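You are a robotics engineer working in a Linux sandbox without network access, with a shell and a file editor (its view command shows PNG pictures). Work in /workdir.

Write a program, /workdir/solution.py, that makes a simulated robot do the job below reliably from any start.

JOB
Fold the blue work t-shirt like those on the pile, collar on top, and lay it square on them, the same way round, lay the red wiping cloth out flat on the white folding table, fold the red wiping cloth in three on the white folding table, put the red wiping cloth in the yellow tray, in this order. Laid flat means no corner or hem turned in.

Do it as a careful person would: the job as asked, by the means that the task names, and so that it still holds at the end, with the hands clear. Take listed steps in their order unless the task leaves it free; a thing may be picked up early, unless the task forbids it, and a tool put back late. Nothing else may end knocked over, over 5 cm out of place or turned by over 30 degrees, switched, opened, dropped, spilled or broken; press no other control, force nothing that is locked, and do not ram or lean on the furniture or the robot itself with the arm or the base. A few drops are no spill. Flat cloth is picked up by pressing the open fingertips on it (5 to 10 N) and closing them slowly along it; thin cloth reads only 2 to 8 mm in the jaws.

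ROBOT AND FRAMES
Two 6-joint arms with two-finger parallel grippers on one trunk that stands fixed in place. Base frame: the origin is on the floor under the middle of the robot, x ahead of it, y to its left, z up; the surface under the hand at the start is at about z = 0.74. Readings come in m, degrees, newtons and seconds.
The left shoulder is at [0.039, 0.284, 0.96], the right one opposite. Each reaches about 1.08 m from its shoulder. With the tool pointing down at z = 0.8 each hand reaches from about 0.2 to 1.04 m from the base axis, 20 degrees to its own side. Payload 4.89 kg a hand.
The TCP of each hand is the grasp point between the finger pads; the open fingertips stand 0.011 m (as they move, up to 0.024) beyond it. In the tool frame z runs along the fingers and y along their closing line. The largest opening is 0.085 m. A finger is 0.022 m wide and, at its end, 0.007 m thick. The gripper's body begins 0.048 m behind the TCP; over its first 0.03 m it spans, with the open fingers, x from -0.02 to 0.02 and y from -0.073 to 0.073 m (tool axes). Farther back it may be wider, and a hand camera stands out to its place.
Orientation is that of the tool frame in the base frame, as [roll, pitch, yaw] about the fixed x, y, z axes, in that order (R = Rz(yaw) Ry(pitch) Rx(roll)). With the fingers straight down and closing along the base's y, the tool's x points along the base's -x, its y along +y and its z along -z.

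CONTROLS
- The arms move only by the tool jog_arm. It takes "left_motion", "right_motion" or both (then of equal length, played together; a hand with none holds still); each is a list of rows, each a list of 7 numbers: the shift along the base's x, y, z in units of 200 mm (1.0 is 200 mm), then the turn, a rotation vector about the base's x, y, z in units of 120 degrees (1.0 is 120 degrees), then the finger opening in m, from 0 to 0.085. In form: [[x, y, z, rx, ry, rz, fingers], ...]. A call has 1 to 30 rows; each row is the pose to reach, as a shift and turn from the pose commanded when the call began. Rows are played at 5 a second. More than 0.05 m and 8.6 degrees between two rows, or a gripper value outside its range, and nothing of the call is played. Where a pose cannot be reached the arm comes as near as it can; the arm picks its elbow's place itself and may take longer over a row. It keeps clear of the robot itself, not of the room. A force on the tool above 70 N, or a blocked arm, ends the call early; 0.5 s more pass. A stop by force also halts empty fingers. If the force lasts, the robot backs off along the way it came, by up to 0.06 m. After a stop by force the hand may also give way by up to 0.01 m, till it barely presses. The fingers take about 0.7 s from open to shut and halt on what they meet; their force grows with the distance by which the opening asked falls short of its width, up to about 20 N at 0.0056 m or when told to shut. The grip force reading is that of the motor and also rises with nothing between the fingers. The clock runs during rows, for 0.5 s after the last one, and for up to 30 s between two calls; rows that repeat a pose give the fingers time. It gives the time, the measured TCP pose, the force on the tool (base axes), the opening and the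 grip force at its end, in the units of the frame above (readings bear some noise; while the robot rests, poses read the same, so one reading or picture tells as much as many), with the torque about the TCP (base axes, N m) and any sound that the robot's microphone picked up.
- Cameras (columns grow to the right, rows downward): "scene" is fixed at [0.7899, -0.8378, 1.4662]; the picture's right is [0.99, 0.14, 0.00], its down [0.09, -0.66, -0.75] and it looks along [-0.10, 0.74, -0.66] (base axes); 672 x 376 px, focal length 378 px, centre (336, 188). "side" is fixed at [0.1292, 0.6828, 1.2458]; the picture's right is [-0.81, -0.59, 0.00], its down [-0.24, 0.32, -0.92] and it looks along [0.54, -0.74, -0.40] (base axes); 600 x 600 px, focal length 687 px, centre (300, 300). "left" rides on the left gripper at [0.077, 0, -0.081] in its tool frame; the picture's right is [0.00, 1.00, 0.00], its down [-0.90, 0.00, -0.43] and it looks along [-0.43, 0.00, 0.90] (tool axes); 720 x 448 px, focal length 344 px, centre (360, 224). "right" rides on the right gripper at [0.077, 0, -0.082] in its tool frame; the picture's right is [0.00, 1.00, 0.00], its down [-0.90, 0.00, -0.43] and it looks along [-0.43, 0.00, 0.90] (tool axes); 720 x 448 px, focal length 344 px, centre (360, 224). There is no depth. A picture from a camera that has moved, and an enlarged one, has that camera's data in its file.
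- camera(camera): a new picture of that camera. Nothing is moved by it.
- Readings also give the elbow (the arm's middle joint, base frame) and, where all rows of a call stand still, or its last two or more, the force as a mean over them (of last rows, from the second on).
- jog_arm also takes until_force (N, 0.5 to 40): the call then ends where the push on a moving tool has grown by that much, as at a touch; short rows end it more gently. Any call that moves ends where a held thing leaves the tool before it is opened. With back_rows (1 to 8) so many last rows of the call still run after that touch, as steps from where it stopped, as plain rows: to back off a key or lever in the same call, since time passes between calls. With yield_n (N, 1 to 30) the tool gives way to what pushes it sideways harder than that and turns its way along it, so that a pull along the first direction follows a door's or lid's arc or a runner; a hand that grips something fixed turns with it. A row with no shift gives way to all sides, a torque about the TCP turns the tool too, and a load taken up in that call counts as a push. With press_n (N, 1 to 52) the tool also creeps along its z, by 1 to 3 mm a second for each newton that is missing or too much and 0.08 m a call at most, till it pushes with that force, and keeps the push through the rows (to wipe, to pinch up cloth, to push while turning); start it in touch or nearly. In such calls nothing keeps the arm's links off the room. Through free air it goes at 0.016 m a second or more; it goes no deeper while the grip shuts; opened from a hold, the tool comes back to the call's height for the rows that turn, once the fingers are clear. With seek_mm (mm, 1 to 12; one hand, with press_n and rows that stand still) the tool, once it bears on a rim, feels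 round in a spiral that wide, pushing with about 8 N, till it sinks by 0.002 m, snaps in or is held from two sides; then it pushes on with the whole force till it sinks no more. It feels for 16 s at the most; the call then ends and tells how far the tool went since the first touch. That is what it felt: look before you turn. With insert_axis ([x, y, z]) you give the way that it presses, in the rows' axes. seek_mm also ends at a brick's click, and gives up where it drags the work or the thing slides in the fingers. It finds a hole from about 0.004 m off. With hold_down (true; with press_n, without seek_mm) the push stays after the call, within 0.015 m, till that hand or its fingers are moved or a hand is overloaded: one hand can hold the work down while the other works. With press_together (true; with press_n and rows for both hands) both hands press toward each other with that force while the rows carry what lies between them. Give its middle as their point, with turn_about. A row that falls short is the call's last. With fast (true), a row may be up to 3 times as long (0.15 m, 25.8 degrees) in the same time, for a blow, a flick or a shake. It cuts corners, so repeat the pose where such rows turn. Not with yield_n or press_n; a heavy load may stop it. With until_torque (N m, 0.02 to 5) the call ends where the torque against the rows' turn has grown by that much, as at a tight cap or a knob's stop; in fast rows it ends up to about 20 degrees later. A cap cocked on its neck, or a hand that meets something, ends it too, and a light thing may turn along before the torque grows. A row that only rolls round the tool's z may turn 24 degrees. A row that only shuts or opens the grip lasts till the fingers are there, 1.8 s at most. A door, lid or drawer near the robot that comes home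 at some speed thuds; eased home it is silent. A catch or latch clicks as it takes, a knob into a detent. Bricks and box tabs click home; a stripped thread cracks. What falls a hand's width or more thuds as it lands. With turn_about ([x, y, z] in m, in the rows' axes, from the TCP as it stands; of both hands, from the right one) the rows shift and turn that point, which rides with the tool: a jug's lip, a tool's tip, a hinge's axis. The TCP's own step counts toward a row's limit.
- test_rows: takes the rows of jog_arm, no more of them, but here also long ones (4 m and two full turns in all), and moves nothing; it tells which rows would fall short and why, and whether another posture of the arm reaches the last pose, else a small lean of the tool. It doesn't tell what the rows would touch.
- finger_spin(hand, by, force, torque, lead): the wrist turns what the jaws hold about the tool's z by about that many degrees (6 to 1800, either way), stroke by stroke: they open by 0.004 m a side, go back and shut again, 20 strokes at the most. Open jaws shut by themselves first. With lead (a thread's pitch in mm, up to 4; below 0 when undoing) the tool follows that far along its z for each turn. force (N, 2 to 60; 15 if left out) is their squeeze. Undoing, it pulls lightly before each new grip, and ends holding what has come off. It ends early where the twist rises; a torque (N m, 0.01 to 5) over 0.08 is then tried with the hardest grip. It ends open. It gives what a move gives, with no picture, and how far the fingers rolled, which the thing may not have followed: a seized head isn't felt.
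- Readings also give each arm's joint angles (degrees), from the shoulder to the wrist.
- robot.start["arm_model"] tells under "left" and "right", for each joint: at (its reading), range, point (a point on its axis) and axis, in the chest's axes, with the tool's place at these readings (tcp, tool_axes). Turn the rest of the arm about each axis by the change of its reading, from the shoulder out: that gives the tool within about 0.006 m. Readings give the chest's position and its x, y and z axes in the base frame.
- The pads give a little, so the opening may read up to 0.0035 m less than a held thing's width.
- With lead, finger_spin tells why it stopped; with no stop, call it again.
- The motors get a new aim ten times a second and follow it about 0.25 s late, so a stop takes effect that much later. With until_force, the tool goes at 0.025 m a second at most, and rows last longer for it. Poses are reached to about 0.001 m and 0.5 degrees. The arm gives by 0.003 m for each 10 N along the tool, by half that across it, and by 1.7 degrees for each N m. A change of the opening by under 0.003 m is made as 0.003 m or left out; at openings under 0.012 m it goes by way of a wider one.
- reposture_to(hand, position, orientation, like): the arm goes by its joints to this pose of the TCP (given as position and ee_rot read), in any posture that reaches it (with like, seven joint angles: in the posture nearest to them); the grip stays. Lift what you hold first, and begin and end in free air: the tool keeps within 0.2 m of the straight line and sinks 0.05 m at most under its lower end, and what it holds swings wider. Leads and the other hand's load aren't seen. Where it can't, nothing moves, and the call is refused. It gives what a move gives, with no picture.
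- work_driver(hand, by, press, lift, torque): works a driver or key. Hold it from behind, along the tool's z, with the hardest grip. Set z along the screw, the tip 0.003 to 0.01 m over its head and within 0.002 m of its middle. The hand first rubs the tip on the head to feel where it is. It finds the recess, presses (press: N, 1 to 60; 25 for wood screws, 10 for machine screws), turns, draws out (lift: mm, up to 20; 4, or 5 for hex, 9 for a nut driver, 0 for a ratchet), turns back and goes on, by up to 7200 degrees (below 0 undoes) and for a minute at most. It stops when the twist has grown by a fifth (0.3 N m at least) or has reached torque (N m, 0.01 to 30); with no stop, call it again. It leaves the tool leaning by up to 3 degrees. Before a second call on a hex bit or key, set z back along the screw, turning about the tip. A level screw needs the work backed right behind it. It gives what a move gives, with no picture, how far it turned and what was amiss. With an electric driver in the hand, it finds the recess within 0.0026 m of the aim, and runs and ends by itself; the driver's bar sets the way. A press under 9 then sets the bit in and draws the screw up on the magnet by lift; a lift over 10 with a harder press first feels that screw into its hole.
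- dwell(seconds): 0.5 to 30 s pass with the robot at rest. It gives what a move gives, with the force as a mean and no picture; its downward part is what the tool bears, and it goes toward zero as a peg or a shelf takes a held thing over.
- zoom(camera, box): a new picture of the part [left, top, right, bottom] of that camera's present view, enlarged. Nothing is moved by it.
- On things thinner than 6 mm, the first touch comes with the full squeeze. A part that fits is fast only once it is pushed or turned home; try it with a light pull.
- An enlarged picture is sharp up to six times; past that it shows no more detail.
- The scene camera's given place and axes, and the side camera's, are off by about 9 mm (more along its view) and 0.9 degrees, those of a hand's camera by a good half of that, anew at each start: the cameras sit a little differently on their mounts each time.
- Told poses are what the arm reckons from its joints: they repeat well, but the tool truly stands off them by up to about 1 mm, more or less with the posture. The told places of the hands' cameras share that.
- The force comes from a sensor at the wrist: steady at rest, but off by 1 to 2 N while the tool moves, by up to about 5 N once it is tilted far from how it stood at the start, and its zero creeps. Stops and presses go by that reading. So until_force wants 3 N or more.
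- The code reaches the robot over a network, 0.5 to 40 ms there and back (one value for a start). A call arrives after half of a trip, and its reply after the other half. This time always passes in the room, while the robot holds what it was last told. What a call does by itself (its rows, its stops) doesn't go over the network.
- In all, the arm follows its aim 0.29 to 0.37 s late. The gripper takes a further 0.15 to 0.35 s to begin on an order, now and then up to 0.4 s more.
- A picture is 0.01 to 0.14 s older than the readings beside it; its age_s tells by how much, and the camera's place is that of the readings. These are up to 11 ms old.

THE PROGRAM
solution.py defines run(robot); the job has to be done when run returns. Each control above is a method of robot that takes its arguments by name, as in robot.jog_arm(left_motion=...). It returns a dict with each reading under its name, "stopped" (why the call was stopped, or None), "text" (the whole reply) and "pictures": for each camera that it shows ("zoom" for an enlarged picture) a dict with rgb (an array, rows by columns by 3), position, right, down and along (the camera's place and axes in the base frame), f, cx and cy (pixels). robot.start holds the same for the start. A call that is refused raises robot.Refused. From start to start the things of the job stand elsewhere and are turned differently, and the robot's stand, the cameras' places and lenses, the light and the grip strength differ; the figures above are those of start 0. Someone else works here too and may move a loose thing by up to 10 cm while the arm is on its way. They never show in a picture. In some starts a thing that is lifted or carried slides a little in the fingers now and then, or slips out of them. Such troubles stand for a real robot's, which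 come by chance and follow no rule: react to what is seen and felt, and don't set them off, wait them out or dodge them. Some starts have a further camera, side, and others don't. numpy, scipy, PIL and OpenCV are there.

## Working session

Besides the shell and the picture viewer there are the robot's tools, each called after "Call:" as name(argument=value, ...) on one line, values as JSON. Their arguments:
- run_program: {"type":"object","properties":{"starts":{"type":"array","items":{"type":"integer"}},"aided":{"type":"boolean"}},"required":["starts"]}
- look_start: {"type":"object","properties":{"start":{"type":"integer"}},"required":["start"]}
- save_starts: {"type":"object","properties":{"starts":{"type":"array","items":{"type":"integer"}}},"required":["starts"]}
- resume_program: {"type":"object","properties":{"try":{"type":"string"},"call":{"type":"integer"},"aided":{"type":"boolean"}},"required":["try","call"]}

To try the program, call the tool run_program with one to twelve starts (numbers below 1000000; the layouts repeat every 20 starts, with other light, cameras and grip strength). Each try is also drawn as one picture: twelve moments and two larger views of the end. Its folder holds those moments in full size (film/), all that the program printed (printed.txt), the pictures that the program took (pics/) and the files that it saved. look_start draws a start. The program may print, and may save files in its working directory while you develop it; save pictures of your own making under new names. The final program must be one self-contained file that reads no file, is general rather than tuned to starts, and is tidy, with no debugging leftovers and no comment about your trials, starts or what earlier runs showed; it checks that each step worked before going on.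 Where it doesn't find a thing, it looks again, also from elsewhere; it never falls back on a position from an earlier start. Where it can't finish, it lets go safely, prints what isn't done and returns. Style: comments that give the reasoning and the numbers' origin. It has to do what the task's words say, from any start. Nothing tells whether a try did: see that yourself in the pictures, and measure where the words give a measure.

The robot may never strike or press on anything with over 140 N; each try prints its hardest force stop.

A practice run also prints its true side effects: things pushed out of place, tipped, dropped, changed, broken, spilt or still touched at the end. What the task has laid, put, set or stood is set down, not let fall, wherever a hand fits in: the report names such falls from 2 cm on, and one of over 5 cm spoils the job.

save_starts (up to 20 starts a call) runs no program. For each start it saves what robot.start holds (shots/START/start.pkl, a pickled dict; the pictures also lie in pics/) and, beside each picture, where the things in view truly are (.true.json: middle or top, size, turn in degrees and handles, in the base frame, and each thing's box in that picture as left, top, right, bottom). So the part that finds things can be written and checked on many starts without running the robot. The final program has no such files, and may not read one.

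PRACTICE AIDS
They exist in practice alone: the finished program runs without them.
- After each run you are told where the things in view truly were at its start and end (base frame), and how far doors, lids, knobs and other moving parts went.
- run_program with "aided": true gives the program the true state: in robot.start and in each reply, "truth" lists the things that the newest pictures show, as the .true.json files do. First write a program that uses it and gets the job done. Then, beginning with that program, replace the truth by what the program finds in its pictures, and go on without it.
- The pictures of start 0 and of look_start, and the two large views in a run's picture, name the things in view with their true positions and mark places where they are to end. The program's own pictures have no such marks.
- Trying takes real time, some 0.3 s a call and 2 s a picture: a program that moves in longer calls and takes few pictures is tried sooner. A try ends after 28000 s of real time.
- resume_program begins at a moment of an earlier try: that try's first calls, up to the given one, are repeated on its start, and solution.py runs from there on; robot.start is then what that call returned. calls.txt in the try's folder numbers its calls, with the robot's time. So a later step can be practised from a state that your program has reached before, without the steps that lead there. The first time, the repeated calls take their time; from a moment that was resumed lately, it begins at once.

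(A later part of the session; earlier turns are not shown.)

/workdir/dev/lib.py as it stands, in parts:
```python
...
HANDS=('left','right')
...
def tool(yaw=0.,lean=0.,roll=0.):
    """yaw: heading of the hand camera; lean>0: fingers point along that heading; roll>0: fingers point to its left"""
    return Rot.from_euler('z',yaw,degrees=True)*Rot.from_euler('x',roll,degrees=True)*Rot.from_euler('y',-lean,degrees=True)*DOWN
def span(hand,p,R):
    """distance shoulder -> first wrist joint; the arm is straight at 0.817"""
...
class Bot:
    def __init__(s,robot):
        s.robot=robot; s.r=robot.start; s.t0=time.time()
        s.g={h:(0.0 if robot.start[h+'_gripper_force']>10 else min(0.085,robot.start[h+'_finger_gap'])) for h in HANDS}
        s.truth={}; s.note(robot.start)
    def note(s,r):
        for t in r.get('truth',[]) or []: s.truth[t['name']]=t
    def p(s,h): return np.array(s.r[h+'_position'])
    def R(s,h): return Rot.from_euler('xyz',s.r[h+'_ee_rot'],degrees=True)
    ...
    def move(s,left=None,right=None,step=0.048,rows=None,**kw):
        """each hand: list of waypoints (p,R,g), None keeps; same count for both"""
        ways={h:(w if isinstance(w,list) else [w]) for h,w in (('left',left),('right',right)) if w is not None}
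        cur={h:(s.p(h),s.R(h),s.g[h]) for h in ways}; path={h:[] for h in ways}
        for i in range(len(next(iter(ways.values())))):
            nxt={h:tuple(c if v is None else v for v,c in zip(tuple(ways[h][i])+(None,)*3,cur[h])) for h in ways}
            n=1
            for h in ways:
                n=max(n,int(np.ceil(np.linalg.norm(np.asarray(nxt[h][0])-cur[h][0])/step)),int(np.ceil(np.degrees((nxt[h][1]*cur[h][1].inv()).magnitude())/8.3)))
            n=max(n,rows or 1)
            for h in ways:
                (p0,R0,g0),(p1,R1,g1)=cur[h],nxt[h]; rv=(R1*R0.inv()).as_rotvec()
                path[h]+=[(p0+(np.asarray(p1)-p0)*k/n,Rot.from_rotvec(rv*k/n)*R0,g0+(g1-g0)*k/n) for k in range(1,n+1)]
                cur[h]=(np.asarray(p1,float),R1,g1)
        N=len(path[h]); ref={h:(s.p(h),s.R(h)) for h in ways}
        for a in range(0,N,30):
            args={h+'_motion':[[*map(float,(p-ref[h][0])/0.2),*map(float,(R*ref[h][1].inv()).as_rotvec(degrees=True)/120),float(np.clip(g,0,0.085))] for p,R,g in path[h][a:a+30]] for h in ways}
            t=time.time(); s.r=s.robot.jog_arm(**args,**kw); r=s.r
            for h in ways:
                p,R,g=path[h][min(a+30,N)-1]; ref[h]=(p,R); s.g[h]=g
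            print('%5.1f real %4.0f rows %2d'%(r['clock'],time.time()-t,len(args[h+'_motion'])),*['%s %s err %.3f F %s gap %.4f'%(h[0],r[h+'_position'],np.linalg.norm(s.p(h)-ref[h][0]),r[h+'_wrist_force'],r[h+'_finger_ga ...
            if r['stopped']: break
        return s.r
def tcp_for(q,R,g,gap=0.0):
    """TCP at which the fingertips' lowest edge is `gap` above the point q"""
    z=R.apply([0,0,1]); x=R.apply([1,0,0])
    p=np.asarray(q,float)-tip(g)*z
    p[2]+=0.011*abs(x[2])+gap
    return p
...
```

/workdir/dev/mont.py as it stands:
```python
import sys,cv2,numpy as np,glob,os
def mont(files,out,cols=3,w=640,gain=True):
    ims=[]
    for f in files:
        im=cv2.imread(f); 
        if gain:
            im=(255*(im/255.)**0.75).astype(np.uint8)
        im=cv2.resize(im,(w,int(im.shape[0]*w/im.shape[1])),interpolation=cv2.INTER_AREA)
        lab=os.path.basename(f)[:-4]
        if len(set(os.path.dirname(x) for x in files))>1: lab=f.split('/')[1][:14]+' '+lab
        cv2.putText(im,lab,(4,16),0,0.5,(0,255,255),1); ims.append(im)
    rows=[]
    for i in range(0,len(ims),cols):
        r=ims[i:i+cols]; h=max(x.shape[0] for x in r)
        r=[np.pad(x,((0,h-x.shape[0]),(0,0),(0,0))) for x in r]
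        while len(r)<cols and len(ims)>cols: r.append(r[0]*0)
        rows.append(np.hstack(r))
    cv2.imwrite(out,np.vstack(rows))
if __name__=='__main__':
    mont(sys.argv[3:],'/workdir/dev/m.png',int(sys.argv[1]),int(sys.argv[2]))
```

Call:
run_program(starts=[0,14,19], aided=true)

```text
start 0: the program ran to its end; ended at 31 s after 24 calls; force stops 0; side effects: none; picture: runs/003_start0/film.png
truly, at the start (base frame, m): blue work t-shirt middle [0.668, 0.21, 0.742], its own corners (two of the hem, then the upper outer ends) [[0.301, 0.459, 0.742], [0.301, -0.039, 0.742], [0.85, -0.152, 0.741], [0.85, 0.572, 0.741]], the middle of its top edge [0.982, 0.21, 0.742], 100% lying open; red wiping cloth middle [0.533, -0.16, 0.756], its own corners [[0.472, -0.106, 0.741], [0.426, -0.196, 0.741], [0.664, -0.199, 0.741], [0.529, -0.052, 0.741]], 34% lying open; white folding table top [0.655, 0.212, 0.74], turned 90.0 degrees; wiper tray top [0.839, -0.328, 0.744], turned -83.0 degrees; green plug middle [0.411, -0.528, 0.747], turned 90.0 degrees; yellow tray middle [0.839, -0.328, 0.755], turned -83.0 degrees; green lead middle [0.521, -0.56, 0.743]; green plug middle [0.411, -0.592, 0.747], turned 90.0 degrees
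truly, at the end (base frame, m): blue work t-shirt middle [0.668, 0.21, 0.742], its own corners (two of the hem, then the upper outer ends) [[0.301, 0.459, 0.742], [0.301, -0.039, 0.742], [0.85, -0.152, 0.741], [0.85, 0.572, 0.741]], the middle of its top edge [0.982, 0.21, 0.742], 100% lying open; red wiping cloth middle [0.533, -0.16, 0.756], its own corners [[0.472, -0.106, 0.741], [0.426, -0.196, 0.741], [0.664, -0.199, 0.741], [0.529, -0.052, 0.741]], 34% lying open; white folding table top [0.655, 0.212, 0.74], turned 90.0 degrees; wiper tray top [0.839, -0.328, 0.744], turned -83.0 degrees; green plug middle [0.411, -0.528, 0.747], turned 90.0 degrees; green plug middle [0.411, -0.592, 0.747], turned 90.0 degrees; green lead middle [0.521, -0.56, 0.743]; yellow plug middle [0.411, -0.688, 0.747], turned 90.0 degrees
lean 20
  2.5 real    3 rows  9 l [0.8702, 0.0641, 0.8924] err 0.001 F [1.3, -1.8, 0.2] gap 0.0500 r [0.3353, 0.0571, 0.8947] err 0.008 F [0.5, -0.6, -0.3] gap 0.0503  
  3.4 real    1 rows  3 l [0.8736, 0.0643, 0.8883] err 0.125 F [1.6, -1.2, 0.1] gap 0.0500 r [0.3335, 0.0607, 0.8544] err 0.087 F [0.6, -0.3, 0.1] gap 0.0503  
  7.0 real    4 rows  8 l [0.8737, 0.0642, 0.8706] err 0.018 F [1.8, -1.3, 0.1] gap 0.0000 r [0.3336, 0.0604, 0.8387] err 0.016 F [0.4, -0.4, -0.3] gap 0.0000 {'press_n': 7, 'insert_axis': [0, 0, -1]} 
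  8.3 real    2 rows 10 l [0.8763, 0.0917, 0.9254] err 0.296 F [1.8, -1.9, -0.2] gap 0.0000 r [0.3302, 0.068, 0.8747] err 0.323 F [0.5, -1.0, -0.4] gap 0.0000  
  9.4 real    1 rows  2 l [0.8765, 0.0797, 0.8828] err 0.001 F [0.8, -1.8, 0.3] gap 0.0000 r [0.3304, 0.0747, 0.8512] err 0.001 F [1.2, 0.0, -0.1] gap 0.0000  
 11.5 real    3 rows  5 l [0.8773, 0.0696, 0.9223] err 0.042 F [0.9, -1.7, -0.3] gap 0.0300 r [0.3309, 0.0694, 0.8735] err 0.059 F [-0.8, -0.9, -0.5] gap 0.0300  
 14.2 real    3 rows 10 l [0.6007, 0.239, 1.1498] err 0.001 F [-0.4, 0.2, 0.5] gap 0.0851 r [0.4, -0.3495, 0.9989] err 0.001 F [-0.1, -0.5, 0.1] gap 0.0851  
lean 20
 17.4 real    4 rows 15 l [0.8014, 0.3276, 0.959] err 0.100 F [0.6, -0.7, 1.1] gap 0.0551 r [0.3466, 0.176, 0.9208] err 0.183 F [-0.1, 0.3, -0.5] gap 0.0548  stopped in row 13 (left hand): the arm was blocked (arm near the other arm); the commanded pose is now the measured one
 19.1 real    3 rows  6 l [0.8364, 0.3356, 0.9145] err 0.165 F [0.6, -0.8, 0.2] gap 0.0500 r [0.3433, 0.2271, 0.8886] err 0.177 F [-0.1, -0.7, -0.5] gap 0.0500  
 22.8 real    4 rows  8 l [0.8364, 0.3359, 0.896] err 0.019 F [1.1, -1.3, 1.0] gap 0.0000 r [0.3434, 0.2269, 0.8691] err 0.020 F [-0.4, -0.7, -0.5] gap 0.0000 {'press_n': 7, 'insert_axis': [0, 0, -1]} 
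 24.0 real    2 rows 10 l [0.8393, 0.3069, 0.951] err 0.295 F [1.5, -1.5, -0.5] gap 0.0000 r [0.3407, 0.2142, 0.9103] err 0.316 F [-0.6, -0.6, -0.5] gap 0.0000  
 25.1 real    1 rows  2 l [0.8391, 0.3215, 0.9078] err 0.001 F [1.6, -1.3, 0.0] gap 0.0000 r [0.3394, 0.212, 0.8814] err 0.001 F [-0.5, 0.3, -0.5] gap 0.0000  
 27.8 real    3 rows  5 l [0.8395, 0.331, 0.9481] err 0.041 F [1.2, -1.1, -0.3] gap 0.0300 r [0.3399, 0.2182, 0.9069] err 0.056 F [-0.5, 0.2, 0.4] gap 0.0300  
 31.1 real    3 rows 13 l [0.6012, 0.2404, 1.1502] err 0.000 F [-0.2, 0.6, -0.1] gap 0.0851 r [0.4003, -0.3497, 1.0001] err 0.000 F [-0.2, -0.2, -0.3] gap 0.0851

start 14: the program ran to its end; ended at 44 s after 24 calls; force stops 0; side effects: none; picture: runs/003_start14/film.png
truly, at the start (base frame, m): blue work t-shirt middle [0.718, 0.16, 0.742], its own corners (two of the hem, then the upper outer ends) [[0.351, 0.409, 0.742], [0.351, -0.089, 0.742], [0.901, -0.202, 0.741], [0.9, 0.522, 0.741]], the middle of its top edge [1.031, 0.16, 0.742], 100% lying open; red wiping cloth middle [0.583, -0.209, 0.756], its own corners [[0.522, -0.156, 0.741], [0.476, -0.246, 0.741], [0.714, -0.249, 0.741], [0.579, -0.102, 0.741]], 34% lying open; white folding table top [0.705, 0.163, 0.74], turned 90.0 degrees; wiper tray top [0.883, -0.418, 0.744], turned 87.0 degrees; yellow tray middle [0.883, -0.418, 0.755], turned 87.0 degrees; green lead middle [0.571, -0.61, 0.743]; green plug middle [0.461, -0.578, 0.747], turned 90.0 degrees; folded blue t-shirt middle [0.555, 0.613, 0.769], turned -89.0 degrees
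truly, at the end (base frame, m): blue work t-shirt middle [0.72, 0.161, 0.744], its own corners (two of the hem, then the upper outer ends) [[0.353, 0.389, 0.742], [0.36, -0.049, 0.742], [0.911, -0.134, 0.741], [0.904, 0.5, 0.741]], the middle of its top edge [1.031, 0.137, 0.742], 92% lying open; red wiping cloth middle [0.583, -0.209, 0.756], its own corners [[0.522, -0.156, 0.741], [0.476, -0.246, 0.741], [0.714, -0.249, 0.741], [0.579, -0.102, 0.741]], 34% lying open; white folding table top [0.705, 0.163, 0.74], turned 90.0 degrees; wiper tray top [0.883, -0.418, 0.744], turned 87.0 degrees; green plug middle [0.461, -0.578, 0.747], turned 90.0 degrees; green plug middle [0.461, -0.642, 0.747], turned 90.0 degrees; green lead middle [0.571, -0.61, 0.743]
lean 30
  2.8 real    3 rows 10 l [0.9203, 0.0137, 0.8931] err 0.001 F [0.6, -0.5, -0.8] gap 0.0504 r [0.3813, 0.0135, 0.8931] err 0.001 F [0.4, 0.2, 0.6] gap 0.0501  
  4.1 real    2 rows  3 l [0.9617, 0.0139, 0.7699] err 0.001 F [0.4, 0.3, -1.1] gap 0.0504 r [0.3806, 0.0142, 0.7675] err 0.000 F [0.5, 0.1, 0.3] gap 0.0501  
 13.2 real   68 rows  8 l [0.9618, 0.0132, 0.7678] err 0.002 F [0.0, -0.8, 7.8] gap 0.0048 r [0.3805, 0.0149, 0.7666] err 0.001 F [1.4, -1.1, 7.1] gap 0.0085 {'press_n': 7, 'insert_axis': [0, 0, -1]} 
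 15.0 real   13 rows 10 l [0.9638, 0.0417, 0.8165] err 0.299 F [-0.1, -0.5, -0.6] gap 0.0048 r [0.3775, 0.0213, 0.8002] err 0.326 F [1.0, -0.1, -0.4] gap 0.0036  
 16.0 real    7 rows  1 l [0.9652, 0.0337, 0.7947] err 0.016 F [-0.1, 0.2, -0.7] gap 0.0048 r [0.3774, 0.0296, 0.7789] err 0.000 F [0.7, 0.1, 0.3] gap 0.0036  
 18.4 real   15 rows  5 l [0.9642, 0.0086, 0.8595] err 0.001 F [0.4, 0.0, -0.5] gap 0.0296 r [0.3772, 0.0099, 0.8582] err 0.000 F [-0.4, 0.3, 0.2] gap 0.0304  
 21.1 real    6 rows 10 l [0.6515, 0.1895, 1.1503] err 0.001 F [-0.2, -0.8, 0.6] gap 0.0852 r [0.3997, -0.3496, 0.9996] err 0.001 F [-0.3, 0.4, -0.3] gap 0.0852  
lean 35
 25.0 real    3 rows 14 l [0.8709, 0.2847, 0.9401] err 0.072 F [0.3, 0.0, 0.1] gap 0.0543 r [0.3843, 0.2004, 0.9104] err 0.107 F [-0.1, -0.2, 0.0] gap 0.0553  
 26.6 real    1 rows  5 l [0.873, 0.2853, 0.9375] err 0.189 F [0.5, -0.1, -0.3] gap 0.0504 r [0.3835, 0.2268, 0.8861] err 0.143 F [0.0, 0.2, 0.1] gap 0.0501  
 30.3 real    3 rows  8 l [0.8733, 0.2855, 0.9134] err 0.024 F [0.4, 0.1, -0.3] gap 0.0000 r [0.3834, 0.227, 0.8648] err 0.021 F [0.0, 0.6, 0.3] gap 0.0000 {'press_n': 7, 'insert_axis': [0, 0, -1]} 
 34.2 real    3 rows 11 l [0.8765, 0.0365, 1.1631] err 0.001 F [0.9, 0.0, -0.4] gap 0.0000 r [0.3806, -0.0231, 1.1148] err 0.000 F [0.3, 0.5, 0.0] gap 0.0000  
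 37.8 real    3 rows  9 l [0.8759, 0.2691, 0.9256] err 0.001 F [1.0, -0.4, -0.7] gap 0.0000 r [0.3798, 0.2115, 0.8765] err 0.001 F [0.0, 0.0, 0.0] gap 0.0000  
 40.3 real    1 rows  5 l [0.8768, 0.2903, 1.0049] err 0.001 F [0.8, -0.3, -0.6] gap 0.0300 r [0.3805, 0.2229, 0.9199] err 0.038 F [-0.1, -0.1, 0.0] gap 0.0300  
 43.6 real    2 rows 13 l [0.6507, 0.1903, 1.1504] err 0.001 F [-0.2, -0.7, 0.6] gap 0.0852 r [0.3995, -0.3493, 1.0001] err 0.001 F [-0.2, 0.0, -0.1] gap 0.0852

start 19: the program ran to its end; ended at 38 s after 24 calls; force stops 0; side effects: none; picture: runs/003_start19/film.png
truly, at the start (base frame, m): blue work t-shirt middle [0.568, 0.11, 0.742], its own corners (two of the hem, then the upper outer ends) [[0.201, 0.359, 0.742], [0.201, -0.139, 0.742], [0.75, -0.252, 0.741], [0.75, 0.472, 0.741]], the middle of its top edge [0.882, 0.11, 0.742], 100% lying open; red wiping cloth middle [0.432, -0.26, 0.757], its own corners [[0.372, -0.205, 0.741], [0.326, -0.296, 0.741], [0.564, -0.307, 0.773], [0.428, -0.15, 0.741]], 33% lying open; white folding table top [0.555, 0.112, 0.74], turned 90.0 degrees; wiper tray top [0.705, -0.395, 0.744], turned -90.0 degrees; yellow tray middle [0.705, -0.395, 0.755], turned -90.0 degrees
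truly, at the end (base frame, m): blue work t-shirt middle [0.569, 0.133, 0.745], its own corners (two of the hem, then the upper outer ends) [[0.203, 0.338, 0.742], [0.212, 0.016, 0.742], [0.755, 0.057, 0.741], [0.753, 0.449, 0.741]], the middle of its top edge [0.878, 0.087, 0.742], 80% lying open; red wiping cloth middle [0.432, -0.26, 0.757], its own corners [[0.372, -0.205, 0.741], [0.326, -0.296, 0.741], [0.564, -0.307, 0.773], [0.428, -0.15, 0.741]], 33% lying open; white folding table top [0.555, 0.112, 0.74], turned 90.0 degrees; wiper tray top [0.705, -0.395, 0.744], turned -90.0 degrees; green plug middle [0.311, -0.628, 0.747], turned 90.0 degrees; yellow tray middle [0.705, -0.395, 0.755], turned -90.0 degrees; green lead middle [0.421, -0.66, 0.743]; green plug middle [0.311, -0.692, 0.747], turned 90.0 degrees
lean 0
  2.6 real    3 rows  9 l [0.7707, -0.0361, 0.8928] err 0.000 F [0.3, -0.4, -0.2] gap 0.0504 r [0.2301, -0.0365, 0.8926] err 0.001 F [0.1, 0.3, 0.2] gap 0.0504  
  3.9 real    3 rows  3 l [0.8211, -0.036, 0.7677] err 0.000 F [0.2, -0.4, 0.7] gap 0.0504 r [0.2317, -0.036, 0.7678] err 0.001 F [0.5, 0.4, 0.4] gap 0.0504  
 13.0 real   69 rows  8 l [0.8215, -0.036, 0.7668] err 0.001 F [0.0, 0.9, 7.1] gap 0.0052 r [0.2323, -0.0353, 0.7661] err 0.002 F [1.1, 1.1, 7.3] gap 0.0072 {'press_n': 7, 'insert_axis': [0, 0, -1]} 
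 15.1 real   16 rows 10 l [0.8239, 0.1312, 0.9394] err 0.113 F [-1.0, -0.5, -0.6] gap 0.0048 r [0.2293, 0.1111, 0.9233] err 0.139 F [1.0, -0.3, -0.6] gap 0.0036  
 17.0 real   15 rows  6 l [0.824, -0.0212, 0.7788] err 0.001 F [-0.7, -0.2, -0.1] gap 0.0052 r [0.2289, -0.0204, 0.7788] err 0.001 F [0.9, 0.3, 0.6] gap 0.0036  
 19.3 real   15 rows  5 l [0.8251, -0.0408, 0.8585] err 0.001 F [0.4, 0.1, -0.2] gap 0.0300 r [0.2289, -0.0402, 0.8574] err 0.001 F [0.5, -0.1, 0.3] gap 0.0304  
 22.1 real    2 rows 10 l [0.501, 0.1399, 1.1505] err 0.001 F [-0.2, -0.4, -1.4] gap 0.0848 r [0.3998, -0.3498, 1.0004] err 0.000 F [-0.2, 0.3, 0.0] gap 0.0852  
lean 10
 26.1 real    3 rows 14 l [0.7443, 0.2443, 0.9181] err 0.038 F [-0.2, -0.2, 0.6] gap 0.0516 r [0.2465, 0.2017, 0.9021] err 0.057 F [0.2, -0.4, 0.1] gap 0.0524  
 26.8 real    1 rows  4 l [0.7444, 0.2442, 0.9182] err 0.166 F [0.0, 0.1, 0.4] gap 0.0516 r [0.2464, 0.2017, 0.902] err 0.146 F [0.4, 0.1, 0.0] gap 0.0491  stopped in row 1 (left hand): the arm was blocked (arm near the other arm); the commanded pose is now the measured one
 30.5 real    3 rows  8 l [0.7444, 0.2443, 0.9008] err 0.017 F [-0.3, 0.0, 0.4] gap 0.0000 r [0.2467, 0.2017, 0.8855] err 0.017 F [0.2, 0.1, 0.6] gap 0.0000 {'press_n': 7, 'insert_axis': [0, 0, -1]} 
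 31.6 real    1 rows 10 l [0.7474, 0.2235, 0.9495] err 0.305 F [-0.1, 0.7, -0.3] gap 0.0000 r [0.2438, 0.1923, 0.9237] err 0.321 F [-0.2, 0.0, 0.0] gap 0.0000  
 32.5 real    1 rows  1 l [0.7471, 0.2289, 0.9123] err 0.001 F [0.4, -0.2, 0.8] gap 0.0000 r [0.2431, 0.187, 0.897] err 0.001 F [0.3, 0.0, 0.4] gap 0.0000  
 34.6 real    1 rows  5 l [0.747, 0.239, 0.9525] err 0.042 F [0.0, 0.2, 0.0] gap 0.0300 r [0.2431, 0.1934, 0.9235] err 0.056 F [0.3, 0.2, -0.3] gap 0.0300  
 37.7 real    2 rows 12 l [0.5011, 0.1406, 1.1495] err 0.001 F [0.0, 0.0, -1.3] gap 0.0852 r [0.3998, -0.35, 0.9997] err 0.000 F [0.2, 0.2, 0.0] gap 0.0852
```

```bash
cd /workdir; ls runs
```

```text
002_start0
003_start0
003_start14
003_start19
```

```bash
cd /workdir; stat -c '%n %w %y' runs/003_start*/printed.txt runs/003_start*/film.png; cat runs/003_start19/calls.txt | head -8
cat >> dev/lib.py <<'EOF'
def links(hand,p,R):
    s=1 if hand=='left' else -1
    B=np.array([0.06,0.42*s,0.96]); p=np.asarray(p,float)
    z=R.apply([0,0,1]); w=p-0.242*z-B
    r=np.hypot(w[0],w[1])
    if r<0.135: return None
    az=np.arctan2(w[1],w[0])+s*np.arcsin(0.134/r)
    u=np.array([np.cos(az),np.sin(az),0]); n=np.array([-u[1],u[0],0]); ins=-s*n
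    a=np.cross(z,n); a/=np.linalg.norm(a)
    w1=w-0.1*a; X,H=w1@u,w1[2]; d=np.hypot(X,H)
    if d>0.8165 or d<0.12: return None
    al=np.arctan2(H,X)+np.arccos((0.425**2+d*d-0.392**2)/(2*0.425*d))
    e=B+0.425*(np.cos(al)*u+np.sin(al)*np.array([0,0,1.])); W1=B+w1; W2=B+w
    cam=p+R.apply([0.085,0,-0.09])
    return dict(base=(B-[0,0,0.16],B,0.07),sh=(B,B+0.15*ins,0.06),up=(B+0.138*ins,e+0.138*ins,0.055),el=(e+0.15*ins,e,0.06),fore=(e+0.007*ins,W1-0.127*ins,0.045),
      w1=(W1-0.135*ins,W1,0.042),w2=(W1,W2+0.01*a,0.042),w3=(W2-0.01*z,p-0.07*z,0.042),fing=(p-0.07*z,p,0.03),cam=(cam,cam+1e-4,0.025))
def segd(a,b,c,d):
    t=np.linspace(0,1,25)[:,None]; P=a+(b-a)*t; v=d-c
    k=np.clip((P-c)@v/(v@v),0,1)[:,None]
    return np.linalg.norm(P-c-k*v,axis=1).min()
def clear(pl,Rl,pr,Rr):
    A=links('left',pl,Rl); B=links('right',pr,Rr)
    if A is None or B is None: return (-1,'reach',A is None,B is None)
    return min((round(float(segd(a[0],a[1],b[0],b[1])-a[2]-b[2]),3),i,j) for i,a in A.items() for j,b in B.items())
EOF
python3 - <<'EOF'
import sys; sys.path.insert(0,'/workdir/dev')
from lib import *
print(links('left',[0.5178, 0.2153, 1.0746],tool())['up'])
for pl,l,pr in [((0.8702,0.0641,0.8924),20,(0.3353,0.0571,0.8947)),((0.8736,0.0643,0.8883),20,(0.3335,0.0607,0.8544)),((0.8737,0.0642,0.8706),20,(0.3336,0.0604,0.8387)),((0.8763,0.0917,0.9254),20,(0.3302,0.068,0.8747)),((0.9617,0.0139,0.77),30,(0.3806,0.0142,0.7675)),((0.9638,0.0417,0.8165),30,(0.3775,0.0213,0.80)),((0.8239,0.1312,0.9394),0,(0.2293,0.1111,0.9233)),((0.7444,0.2442,0.9182),10,(0.2464,0.2017,0.902)),((0.873,0.2853,0.9375),35,(0.3835,0.2268,0.8861)),((0.8014,0.3276,0.959),20,(0.3466,0.176,0.9208))]:
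    print(clear(pl,tool(0,l),pr,tool()))
EOF
cat > solution.py <<'EOF'
import sys; sys.path.insert(0,'/workdir/dev')
from lib import *
def run(robot):
    b=Bot(robot); V=np.array
    def row(h,p,R): return [*map(float,(V(p)-b.p(h))/0.2),*map(float,(R*b.R(h).inv()).as_rotvec(degrees=True)/120),0.05]
    for pl,l,pr in [((0.92,0.064,0.77),20,(0.33,0.064,0.77)),((0.92,0.35,0.77),20,(0.33,0.35,0.77)),((0.26,0.55,0.81),0,(0.5,-0.2,0.9))]:
        t=time.time()
        r=robot.test_rows(left_motion=[row('left',pl,tool(0,l))],right_motion=[row('right',pr,tool())])
        print(time.time()-t,{k:v for k,v in r.items() if k!='truth'})
EOF
```

```text
runs/003_start0/printed.txt 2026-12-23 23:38:17.727741685 +0000 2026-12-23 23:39:00.845106988 +0000
runs/003_start14/printed.txt 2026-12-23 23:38:17.858883428 +0000 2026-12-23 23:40:34.029110918 +0000
runs/003_start19/printed.txt 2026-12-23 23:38:12.935660697 +0000 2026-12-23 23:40:34.522415158 +0000
runs/003_start0/film.png 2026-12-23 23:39:09.517107353 +0000 1970-01-01 00:00:00.000000000 +0000
runs/003_start14/film.png 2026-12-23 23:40:42.449111273 +0000 1970-01-01 00:00:00.000000000 +0000
runs/003_start19/film.png 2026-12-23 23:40:42.773111287 +0000 1970-01-01 00:00:00.000000000 +0000
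1 2.6 s jog_arm
2 3.9 s jog_arm
3 13.0 s jog_arm
4 15.1 s jog_arm
5 15.1 s camera
6 15.1 s camera
7 17.0 s jog_arm
8 17.0 s camera
(array([0.03938074, 0.28354911, 0.96      ]), array([0.03666987, 0.28395875, 1.38499116]), 0.055)
(0.041, 'el', 'w2')
(0.061, 'el', 'w3')
(0.067, 'el', 'w3')
(0.064, 'el', 'w3')
(0.034, 'el', 'w2')
(0.044, 'el', 'w2')
(0.026, 'up', 'w2')
(0.006, 'up', 'w3')
(0.056, 'up', 'w3')
(0.084, 'up', 'w3')
```

Call:
run_program(starts=[0])

```text
start 0: the program ran to its end; ended at 0 s after 3 calls; force stops 0; side effects: none; picture: runs/004_start0/film.png
truly, at the start (base frame, m): blue work t-shirt middle [0.668, 0.21, 0.742], its own corners (two of the hem, then the upper outer ends) [[0.301, 0.459, 0.742], [0.301, -0.039, 0.742], [0.85, -0.152, 0.741], [0.85, 0.572, 0.741]], the middle of its top edge [0.982, 0.21, 0.742], 100% lying open; red wiping cloth middle [0.533, -0.16, 0.756], its own corners [[0.472, -0.106, 0.741], [0.426, -0.196, 0.741], [0.664, -0.199, 0.741], [0.529, -0.052, 0.741]], 34% lying open; white folding table top [0.655, 0.212, 0.74], turned 90.0 degrees; wiper tray top [0.839, -0.328, 0.744], turned -83.0 degrees; green plug middle [0.411, -0.528, 0.747], turned 90.0 degrees; yellow tray middle [0.839, -0.328, 0.755], turned -83.0 degrees; green lead middle [0.521, -0.56, 0.743]; green plug middle [0.411, -0.592, 0.747], turned 90.0 degrees
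truly, at the end (base frame, m): blue work t-shirt middle [0.668, 0.21, 0.742], its own corners (two of the hem, then the upper outer ends) [[0.301, 0.459, 0.742], [0.301, -0.039, 0.742], [0.85, -0.152, 0.741], [0.85, 0.572, 0.741]], the middle of its top edge [0.982, 0.21, 0.742], 100% lying open; red wiping cloth middle [0.533, -0.16, 0.756], its own corners [[0.472, -0.106, 0.741], [0.426, -0.196, 0.741], [0.664, -0.199, 0.741], [0.529, -0.052, 0.741]], 34% lying open; white folding table top [0.655, 0.212, 0.74], turned 90.0 degrees; wiper tray top [0.839, -0.328, 0.744], turned -83.0 degrees; green plug middle [0.411, -0.528, 0.747], turned 90.0 degrees; yellow tray middle [0.839, -0.328, 0.755], turned -83.0 degrees; green lead middle [0.521, -0.56, 0.743]; green plug middle [0.411, -0.592, 0.747], turned 90.0 degrees
0.17731475830078125 {'stopped': None, 'text': 'every row is in reach', 'every row is in reach': '', 'pictures': {}}
0.15927433967590332 {'stopped': None, 'text': 'left hand would fall short: row 1 (row 1: the arm would meet the other arm; short by 0.033 m and 1.0 degrees; another posture of the arm reaches the last pose)', 'left hand would fall short': 'row 1 (row 1: the arm would meet the other arm; short by 0.033 m and 1.0 degrees; another posture of the arm reaches the last pose)', 'pictures': {}}
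0.1278386116027832 {'stopped': None, 'text': "left hand would fall short: row 1 (row 1: the arm would meet the robot's body; short by 0.041 m and 0.0 degrees; no clear posture reaches the last pose from here; it does with the tool turned by [-15.0, 0.0, 0.0] degrees about the base axes)", 'left hand would fall short': "row 1 (row 1: the arm would meet the robot's body; short by 0.041 m and 0.0 degrees; no clear posture reaches the last pose from here; it does with the tool turned by [-15.0, 0.0, 0.0] degrees about the base axes)", 'pictures': {}}
```

```bash
cd /workdir; ls runs/003_start19/pics/*.png | xargs -n1 basename | tr '\n' ' '; python3 dev/mont.py 3 640 $(ls runs/003_start19/pics/*.png | sed -n 5,9p)
```

```text
000_left.png 000_right.png 000_scene.png 000_side.png 006_side.png 007_scene.png 009_side.png 013_left.png 014_scene.png 020_side.png 021_scene.png 023_side.png 027_left.png 028_scene.png 
```

View /workdir/dev/m.png

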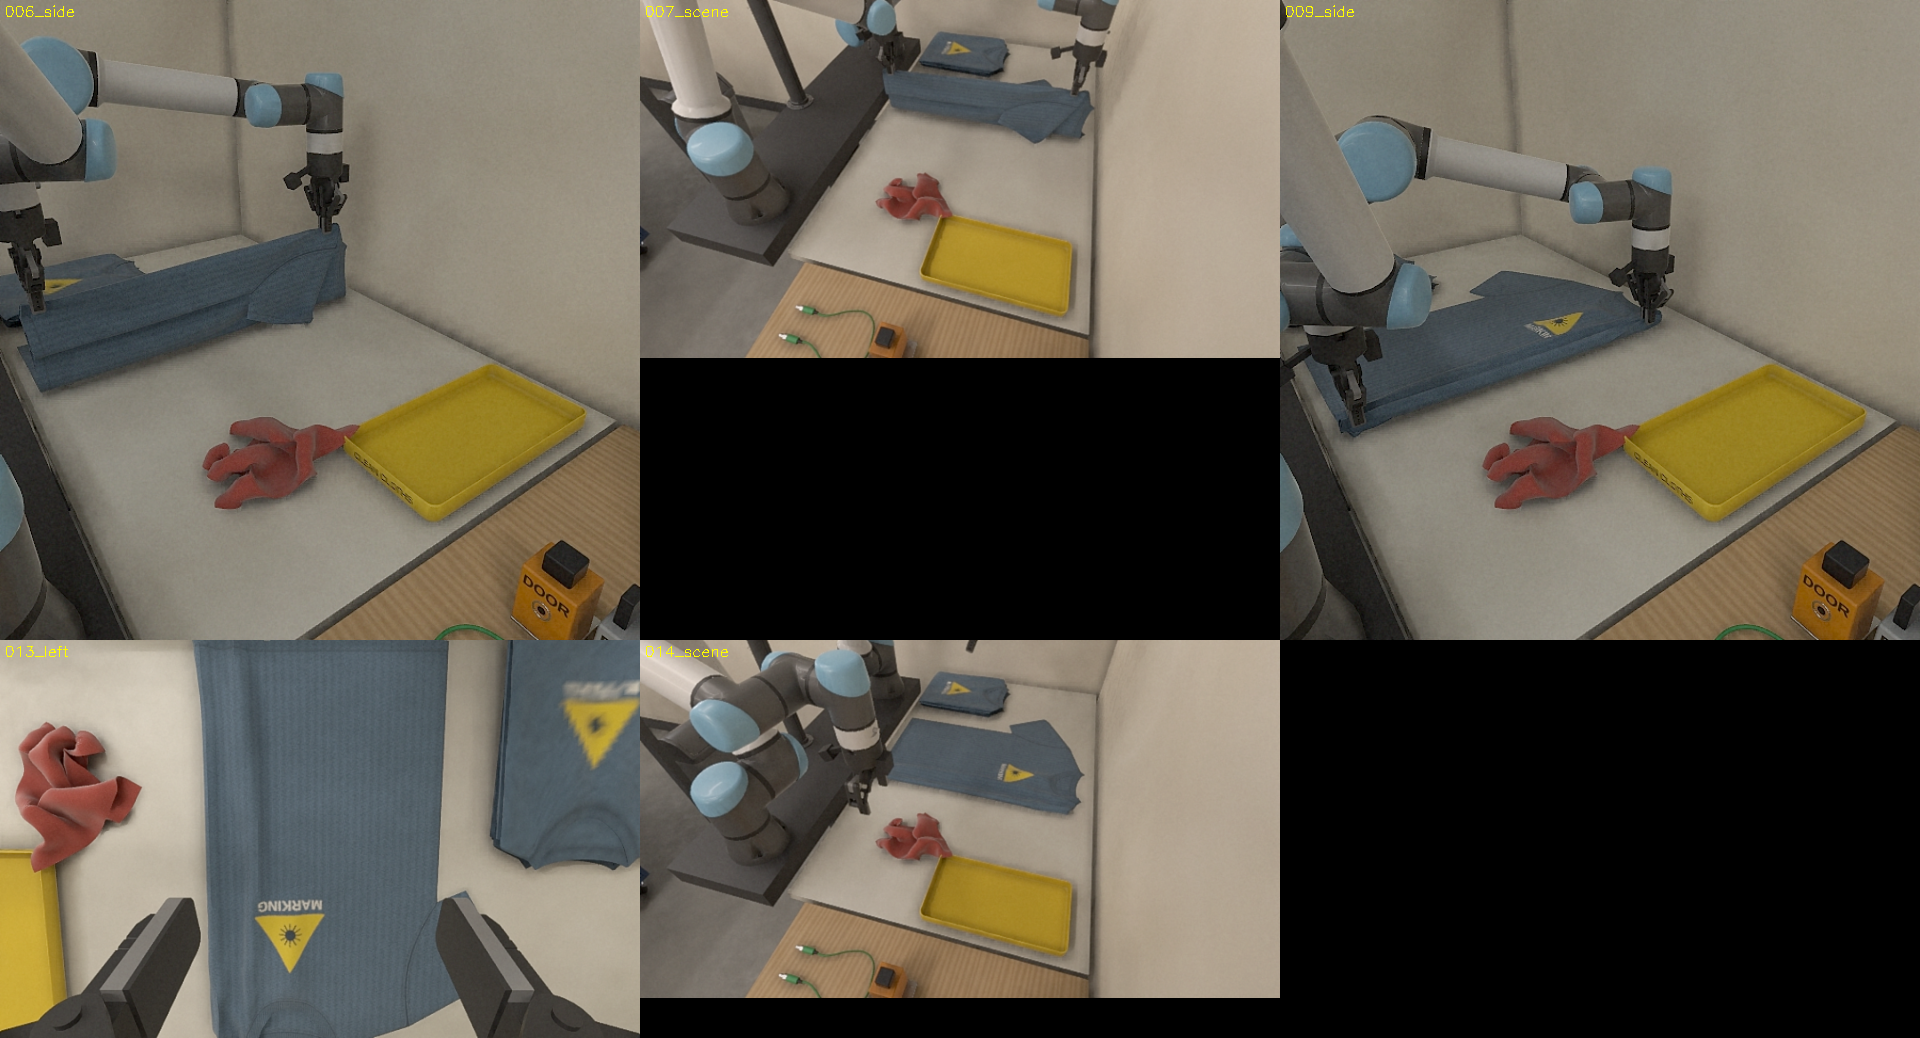

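```bash
cd /workdir; cat > dev/s1.py <<'EOF'
import sys; sys.path.insert(0,'/workdir/dev')
from lib import *
import itertools
V=np.array
for tx,ty in [(0.555,0.112),(0.555,0.162),(0.605,0.062),(0.605,0.162),(0.655,0.262),(0.705,0.162),(0.705,0.212)]:
  print('==',tx,ty)
  for s,shift in ((-1,0),(1,-0.02),(1,-0.10)):
    y=ty+s*0.146+shift
    far=V([tx+0.266,y,0.743]); near=V([tx-0.324,y,0.743])
    for fh in ('left','right'):
        def C(pf,Rf,pn,Rn):
            if span(fh,pf,Rf)>0.80: return -1
            return (clear(pf,Rf,pn,Rn) if fh=='left' else clear(pn,Rn,pf,Rf))[0]
        res=[]
        for lf,ln in itertools.product((0,20,35),(-30,0,30)):
            pf=tcp_for(far,tool(0,lf),0); pn=tcp_for(near,tool(0,ln),0)
            sg=1 if fh=='left' else -1
            sim=C(pf,tool(0,lf),pn,tool(0,ln))
            seq=C(pf,tool(0,lf),pn+[0,0,0.02],tool(0,ln,45*sg))
            top=C(pf+[0,-s*0.22,0.22],tool(0,lf,-30*sg),pn+[0,-s*0.14,0.14],tool(0,ln,45*sg))
            res.append((min(seq,top),lf,ln,sim,seq,top))
        print(s,shift,fh,'best seq',max(res)[1:],'best sim',max(res,key=lambda r:min(r[3],r[5]))[1:])
EOF
python3 dev/s1.py
```

```text
== 0.555 0.112
-1 0 left best seq (35, -30, 0.144, 0.203, 0.161) best sim (20, -30, 0.146, 0.245, 0.159)
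-1 0 right best seq (20, 0, 0.103, 0.24, 0.279) best sim (20, -30, 0.144, 0.238, 0.27)
1 -0.02 left best seq (20, -30, 0.078, 0.134, 0.179) best sim (20, -30, 0.078, 0.134, 0.179)
1 -0.02 right best seq (35, -30, 0.155, 0.224, 0.33) best sim (35, 0, 0.179, -1, 0.328)
1 -0.1 left best seq (20, -30, 0.11, 0.188, 0.227) best sim (20, -30, 0.11, 0.188, 0.227)
1 -0.1 right best seq (20, -30, 0.157, 0.259, 0.267) best sim (20, 30, 0.232, -1, 0.237)
== 0.555 0.162
-1 0 left best seq (35, -30, 0.14, 0.198, 0.122) best sim (35, -30, 0.14, 0.198, 0.122)
-1 0 right best seq (20, -30, 0.146, 0.243, 0.263) best sim (20, -30, 0.146, 0.243, 0.263)
1 -0.02 left best seq (35, -30, 0.053, 0.103, 0.153) best sim (20, -30, 0.058, 0.103, 0.148)
1 -0.02 right best seq (35, 30, -1, -1, -1) best sim (0, -30, -1, -1, 0.342)
1 -0.1 left best seq (20, -30, 0.09, 0.154, 0.197) best sim (20, -30, 0.09, 0.154, 0.197)
1 -0.1 right best seq (35, -30, 0.154, 0.221, 0.309) best sim (35, 0, 0.166, -1, 0.306)
== 0.605 0.062
-1 0 left best seq (20, -30, 0.126, 0.249, 0.226) best sim (35, 30, 0.176, 0.099, 0.176)
-1 0 right best seq (20, -30, 0.12, 0.232, 0.235) best sim (20, -30, 0.12, 0.232, 0.235)
1 -0.02 left best seq (20, -30, 0.096, 0.18, 0.213) best sim (20, -30, 0.096, 0.18, 0.213)
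1 -0.02 right best seq (35, 30, -1, -1, 0.282) best sim (0, -30, -1, -1, 0.272)
1 -0.1 left best seq (20, -30, 0.119, 0.224, 0.237) best sim (20, -30, 0.119, 0.224, 0.237)
1 -0.1 right best seq (35, 0, 0.116, 0.264, 0.242) best sim (20, 30, 0.19, -1, 0.199)
== 0.605 0.162
-1 0 left best seq (35, -30, 0.123, 0.196, 0.164) best sim (35, -30, 0.123, 0.196, 0.164)
-1 0 right best seq (35, 0, 0.104, 0.263, 0.24) best sim (35, -30, 0.126, 0.199, 0.231)
1 -0.02 left best seq (20, -30, 0.064, 0.129, 0.167) best sim (20, -30, 0.064, 0.129, 0.167)
1 -0.02 right best seq (35, 30, -1, -1, -1) best sim (0, -30, -1, -1, -1)
1 -0.1 left best seq (35, -30, 0.087, 0.168, 0.209) best sim (20, -30, 0.089, 0.168, 0.204)
1 -0.1 right best seq (35, 30, -1, -1, -1) best sim (0, -30, -1, -1, 0.283)
== 0.655 0.262
-1 0 left best seq (35, -30, 0.092, 0.186, 0.126) best sim (35, -30, 0.092, 0.186, 0.126)
-1 0 right best seq (35, 30, 0.153, 0.2, -1) best sim (0, -30, -1, -1, -1)
1 -0.02 left best seq (35, -30, 0.048, 0.124, 0.124) best sim (20, -30, 0.049, 0.124, 0.115)
1 -0.02 right best seq (35, 30, -1, -1, 0.126) best sim (0, -30, -1, -1, -1)
1 -0.1 left best seq (35, -30, 0.059, 0.139, 0.165) best sim (35, -30, 0.059, 0.139, 0.165)
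1 -0.1 right best seq (35, 30, -1, -1, -1) best sim (0, -30, -1, -1, -1)
== 0.705 0.162
-1 0 left best seq (35, -30, 0.083, 0.194, 0.204) best sim (35, 30, 0.088, 0.202, 0.132)
-1 0 right best seq (35, 30, 0.102, 0.195, -1) best sim (0, -30, -1, -1, -1)
1 -0.02 left best seq (35, -30, 0.054, 0.153, 0.17) best sim (35, -30, 0.054, 0.153, 0.17)
1 -0.02 right best seq (35, 30, -1, -1, -1) best sim (0, -30, -1, -1, -1)
1 -0.1 left best seq (35, -30, 0.057, 0.177, 0.183) best sim (35, -30, 0.057, 0.177, 0.183)
1 -0.1 right best seq (35, 30, -1, -1, 0.289) best sim (0, -30, -1, -1, -1)
== 0.705 0.212
-1 0 left best seq (35, -30, 0.073, 0.19, 0.174) best sim (35, -30, 0.073, 0.19, 0.174)
-1 0 right best seq (35, 30, -1, -1, -1) best sim (0, -30, -1, -1, -1)
1 -0.02 left best seq (35, -30, 0.048, 0.142, 0.151) best sim (35, -30, 0.048, 0.142, 0.151)
1 -0.02 right best seq (35, 30, -1, -1, -1) best sim (0, -30, -1, -1, -1)
1 -0.1 left best seq (35, -30, 0.054, 0.161, 0.182) best sim (35, -30, 0.054, 0.161, 0.182)
1 -0.1 right best seq (35, 30, -1, -1, 0.298) best sim (0, -30, -1, -1, -1)
```

```bash
cd /workdir; python3 - <<'EOF'
import re
s=open('dev/lib.py').read()
s=s.replace("s.truth={}; s.note(robot.start)","s.truth={}; s.note(robot.start); s.log=open('log.txt','w')")
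s=s.replace("kw or '',(r['stopped'] or '')[:150],flush=True)","kw or '',r['text'].split('chest axes')[1].split('\\n',1)[1:],file=s.log,flush=True)")
s+='''
def at(q,R,g=None):
    """waypoint with the shut fingertips at q"""
    return (np.asarray(q,float)-0.0245*R.apply([0,0,1]),R,g)
def tipof(b,h): return b.p(h)+0.0245*b.R(h).apply([0,0,1])
def side_path(F,N,s,lf,ln):
    V=np.array; out=[]
    #      far: in, up, roll      near: in, up, roll
    for fi,fu,fr,ni,nu,nr in [(0.02,0.04,-10,0.015,0.03,20),(0.08,0.10,-25,0.06,0.07,45),(0.21,0.23,-30,0.14,0.15,45),(0.08,0.10,-30,0.07,0.075,45 if s<0 else 25),(0.02,0.02,-10 if s<0 else -25,0.02,0.02,25 if s<0 else 0)]:
        f=F+V([0,-s*fi,fu]); n=N+V([0,-s*ni,nu])
        D=np.linalg.norm(F-N)+0.004; dx=np.sqrt(D*D-(f[1]-n[1])**2-(f[2]-n[2])**2)-(F[0]-N[0])
        f[0]+=dx/2; n[0]-=dx/2
        out.append((at(f,tool(0,lf,fr)),at(n,tool(0,ln,nr))))
    return out
'''
open('dev/lib.py','w').write(s)
EOF
cat > dev/s1.py <<'EOF'
import sys; sys.path.insert(0,'/workdir/dev')
from lib import *
V=np.array
for tx,ty in [(0.555,0.112),(0.555,0.162),(0.605,0.062),(0.605,0.162),(0.655,0.262),(0.705,0.162),(0.705,0.212)]:
  for s,shift in ((-1,0),(1,-0.02)):
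    y=ty+s*0.146+shift
    F=V([tx+0.266,y,0.743]); N=V([tx-0.324,y,0.743])
    for lf,ln in ((30,-30),):
        P=[(at(F,tool(0,lf)),at(N,tool(0,ln)))]+side_path(F,N,s,lf,ln)
        print(tx,ty,s,[clear(a[0],a[1],c[0],c[1])[0] for a,c in P],'span',[round(float(span('left',a[0],a[1])),2) for a,c in P],[round(float(span('right',c[0],c[1])),2) for a,c in P])
EOF
python3 dev/s1.py
```

```text
0.555 0.112 -1 [0.149, 0.201, 0.273, 0.172, 0.261, 0.209] span [0.68, 0.65, 0.59, 0.56, 0.59, 0.65] [0.39, 0.33, 0.3, 0.37, 0.31, 0.32]
0.555 0.112 1 [0.078, 0.104, 0.164, 0.196, 0.133, 0.074] span [0.55, 0.55, 0.55, 0.61, 0.55, 0.54] [0.62, 0.53, 0.41, 0.37, 0.47, 0.6]
0.555 0.162 -1 [0.146, 0.196, 0.231, 0.132, 0.219, 0.204] span [0.65, 0.62, 0.57, 0.55, 0.57, 0.62] [0.43, 0.37, 0.33, 0.41, 0.34, 0.36]
0.555 0.162 1 [0.058, 0.076, 0.126, 0.162, 0.094, 0.054] span [0.54, 0.54, 0.54, 0.59, 0.54, 0.53] [0.66, 0.57, 0.46, 0.4, 0.51, 0.65]
0.605 0.062 -1 [0.137, 0.204, 0.301, 0.243, 0.301, 0.212] span [0.75, 0.72, 0.66, 0.62, 0.66, 0.72] [0.39, 0.34, 0.32, 0.38, 0.32, 0.33]
0.605 0.062 1 [0.098, 0.152, 0.224, 0.237, 0.183, 0.11] span [0.62, 0.61, 0.62, 0.68, 0.61, 0.6] [0.6, 0.51, 0.41, 0.38, 0.46, 0.58]
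0.605 0.162 -1 [0.127, 0.195, 0.254, 0.174, 0.243, 0.203] span [0.69, 0.66, 0.62, 0.6, 0.62, 0.66] [0.46, 0.4, 0.37, 0.44, 0.38, 0.39]
0.605 0.162 1 [0.066, 0.102, 0.154, 0.185, 0.115, 0.07] span [0.59, 0.59, 0.59, 0.64, 0.59, 0.58] [0.69, 0.6, 0.48, 0.44, 0.54, 0.67]
0.655 0.262 -1 [0.095, 0.167, 0.206, 0.138, 0.195, 0.178] span [0.69, 0.67, 0.64, 0.65, 0.64, 0.67] [0.57, 0.51, 0.48, 0.55, 0.48, 0.5]
0.655 0.262 1 [0.054, 0.098, 0.123, 0.137, 0.087, 0.042] span [0.63, 0.63, 0.63, 0.66, 0.63, 0.63] [0.8, 0.71, 0.6, 0.54, 0.65, 0.78]
0.705 0.162 -1 [0.081, 0.17, 0.26, 0.216, 0.251, 0.182] span [0.78, 0.76, 0.72, 0.7, 0.71, 0.76] [0.53, 0.48, 0.45, 0.52, 0.46, 0.47]
0.705 0.162 1 [0.055, 0.118, 0.18, 0.19, 0.14, 0.067] span [0.69, 0.69, 0.69, 0.73, 0.69, 0.68] [0.74, 0.65, 0.55, 0.51, 0.6, 0.72]
0.705 0.212 -1 [0.072, 0.159, 0.239, 0.186, 0.23, 0.171] span [0.76, 0.74, 0.71, 0.7, 0.7, 0.74] [0.56, 0.51, 0.48, 0.55, 0.49, 0.5]
0.705 0.212 1 [0.05, 0.11, 0.158, 0.167, 0.119, 0.052] span [0.68, 0.68, 0.69, 0.72, 0.68, 0.68] [0.78, 0.7, 0.59, 0.54, 0.64, 0.76]
```

```bash
cd /workdir; cat >> dev/lib.py <<'EOF'
def pinch(b,mode='axis',force=7,rows=4,**spots):
    if mode=='pos':
        b.move(**{h:[(tcp_for(q,R,g,0.003),R,g)] for h,(q,R,g) in spots.items()},step=0.025)
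        return b.move(**{h:[(tcp_for(q,R,g*f,-0.0035),R,g*f) for f in (1,1,0.8,0.6,0.4,0.2,0,0,0)] for h,(q,R,g) in spots.items()})
    b.move(**{h:[(tcp_for(q,R,g,0.002),R,g)] for h,(q,R,g) in spots.items()},step=0.025)
    kw=dict(insert_axis=[0,0,-1]) if mode=='axis' else {}
    return b.move(**{h:[(None,None,g)]*2+[(None,None,g*(1-k/rows)) for k in range(1,rows+1)] for h,(q,R,g) in spots.items()},press_n=force,**kw)
def release(b,hands,g=0.035,away=(0,0,0.08)):
    b.move(**{h:[(None,None,g)]*1+[(b.p(h)+[0,0,0.005],None,g),(b.p(h)+np.array(away),None,g)] for h in hands})
EOF
cat > solution.py <<'EOF'
import sys; sys.path.insert(0,'/workdir/dev')
from lib import *
def run(robot):
    b=Bot(robot)
    t=b.truth['blue work t-shirt']; hx=t['own_corners'][0][0]; cy=t['neck'][1]
    key=(round(hx,2),round(cy,2))
    mode={(0.3,0.21):'axis',(0.35,0.16):'pos',(0.2,0.11):'plain',(0.3,0.26):'axis',(0.25,0.06):'pos',(0.2,0.16):'pos'}[key]
    Z=0.743; V=np.array
    def look():
        b.move(left=(V([hx+0.3,cy+0.03,1.2]),tool(0,-20),0.085),right=(V([0.42,-0.15,0.95]),tool(),0.085))
        b.cam('left')
    for s in (-1,1):
        y=cy+s*0.146-(0.015 if s>0 else 0)
        far=V([hx+0.62,y,Z]); near=V([hx+0.03,y,Z])
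        lf,ln=30,-30
        RL=tool(0,lf); RR=tool(0,ln)
        b.move(left=(far+[-0.15,0.05,0.3],RL,0.05),right=(tcp_for(near,RR,0.05,0.05)-[0,0.08,0],RR,0.05))
        b.move(left=[(None,),(tcp_for(far,RL,0.05,0.03),)],right=[(tcp_for(near,RR,0.05,0.02),),(None,)])
        pinch(b,mode,left=(far,RL,0.05),right=(near,RR,0.05))
        P=side_path(tipof(b,'left'),tipof(b,'right'),s,lf,ln)
        b.move(left=[p[0] for p in P[:3]],right=[p[1] for p in P[:3]],step=0.04)
        b.cam('side')
        b.move(left=[p[0] for p in P[3:]],right=[p[1] for p in P[3:]],step=0.04)
        b.cam('scene')
        b.move(left=[(None,None,0.035)]*2+[(b.p('left')+[-0.01,s*0.02,0.08],),(b.p('left')+[-0.1,0.03,0.2],)],right=[(None,None,0.035)]*2+[(b.p('right')+[0,s*0.01,0.035],),(b.p('right')+[0.0,-0.15,0.07],)])
        look()
    # half fold
    t=b.truth['blue work t-shirt']; print(t)
    cy=t['neck'][1]; xm=t['neck'][0]+0.013-0.375
    qL=V([xm,cy+0.105,Z+0.004]); qR=V([xm,cy-0.105,Z+0.004]); RL=tool(-90); RR=tool(90)
    b.move(left=(tcp_for(qL,RL,0.06,0.04),RL,0.06),right=(tcp_for(qR,RR,0.06,0.04),RR,0.06))
    pinch(b,mode,left=(qL,RL,0.06),right=(qR,RR,0.06))
    L,R=b.p('left'),b.p('right'); dx=min(0.2,0.78-xm)
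    b.move(left=[(L+[0.01,0.002,0.04],),(L+[dx,0.002,0.36],)],right=[(R+[0.01,-0.002,0.04],),(R+[dx,-0.002,0.36],)],step=0.04)
    b.cam('side'); b.cam('scene')
    b.move(left=[(L+[dx-0.04,0.002,0.31],),(L+[dx-0.35,0.002,0.02],)],right=[(R+[dx-0.04,-0.002,0.31],),(R+[dx-0.35,-0.002,0.02],)],step=0.04)
    b.cam('side')
    release(b,HANDS,away=(-0.02,0,0.08))
    b.move(left=(V([xm+dx-0.2,cy+0.03,1.1]),tool(0,-20),0.085),right=(V([0.42,-0.25,0.95]),tool(),0.085))
    b.cam('left'); b.cam('side')
EOF
```

```text
(no output)
```

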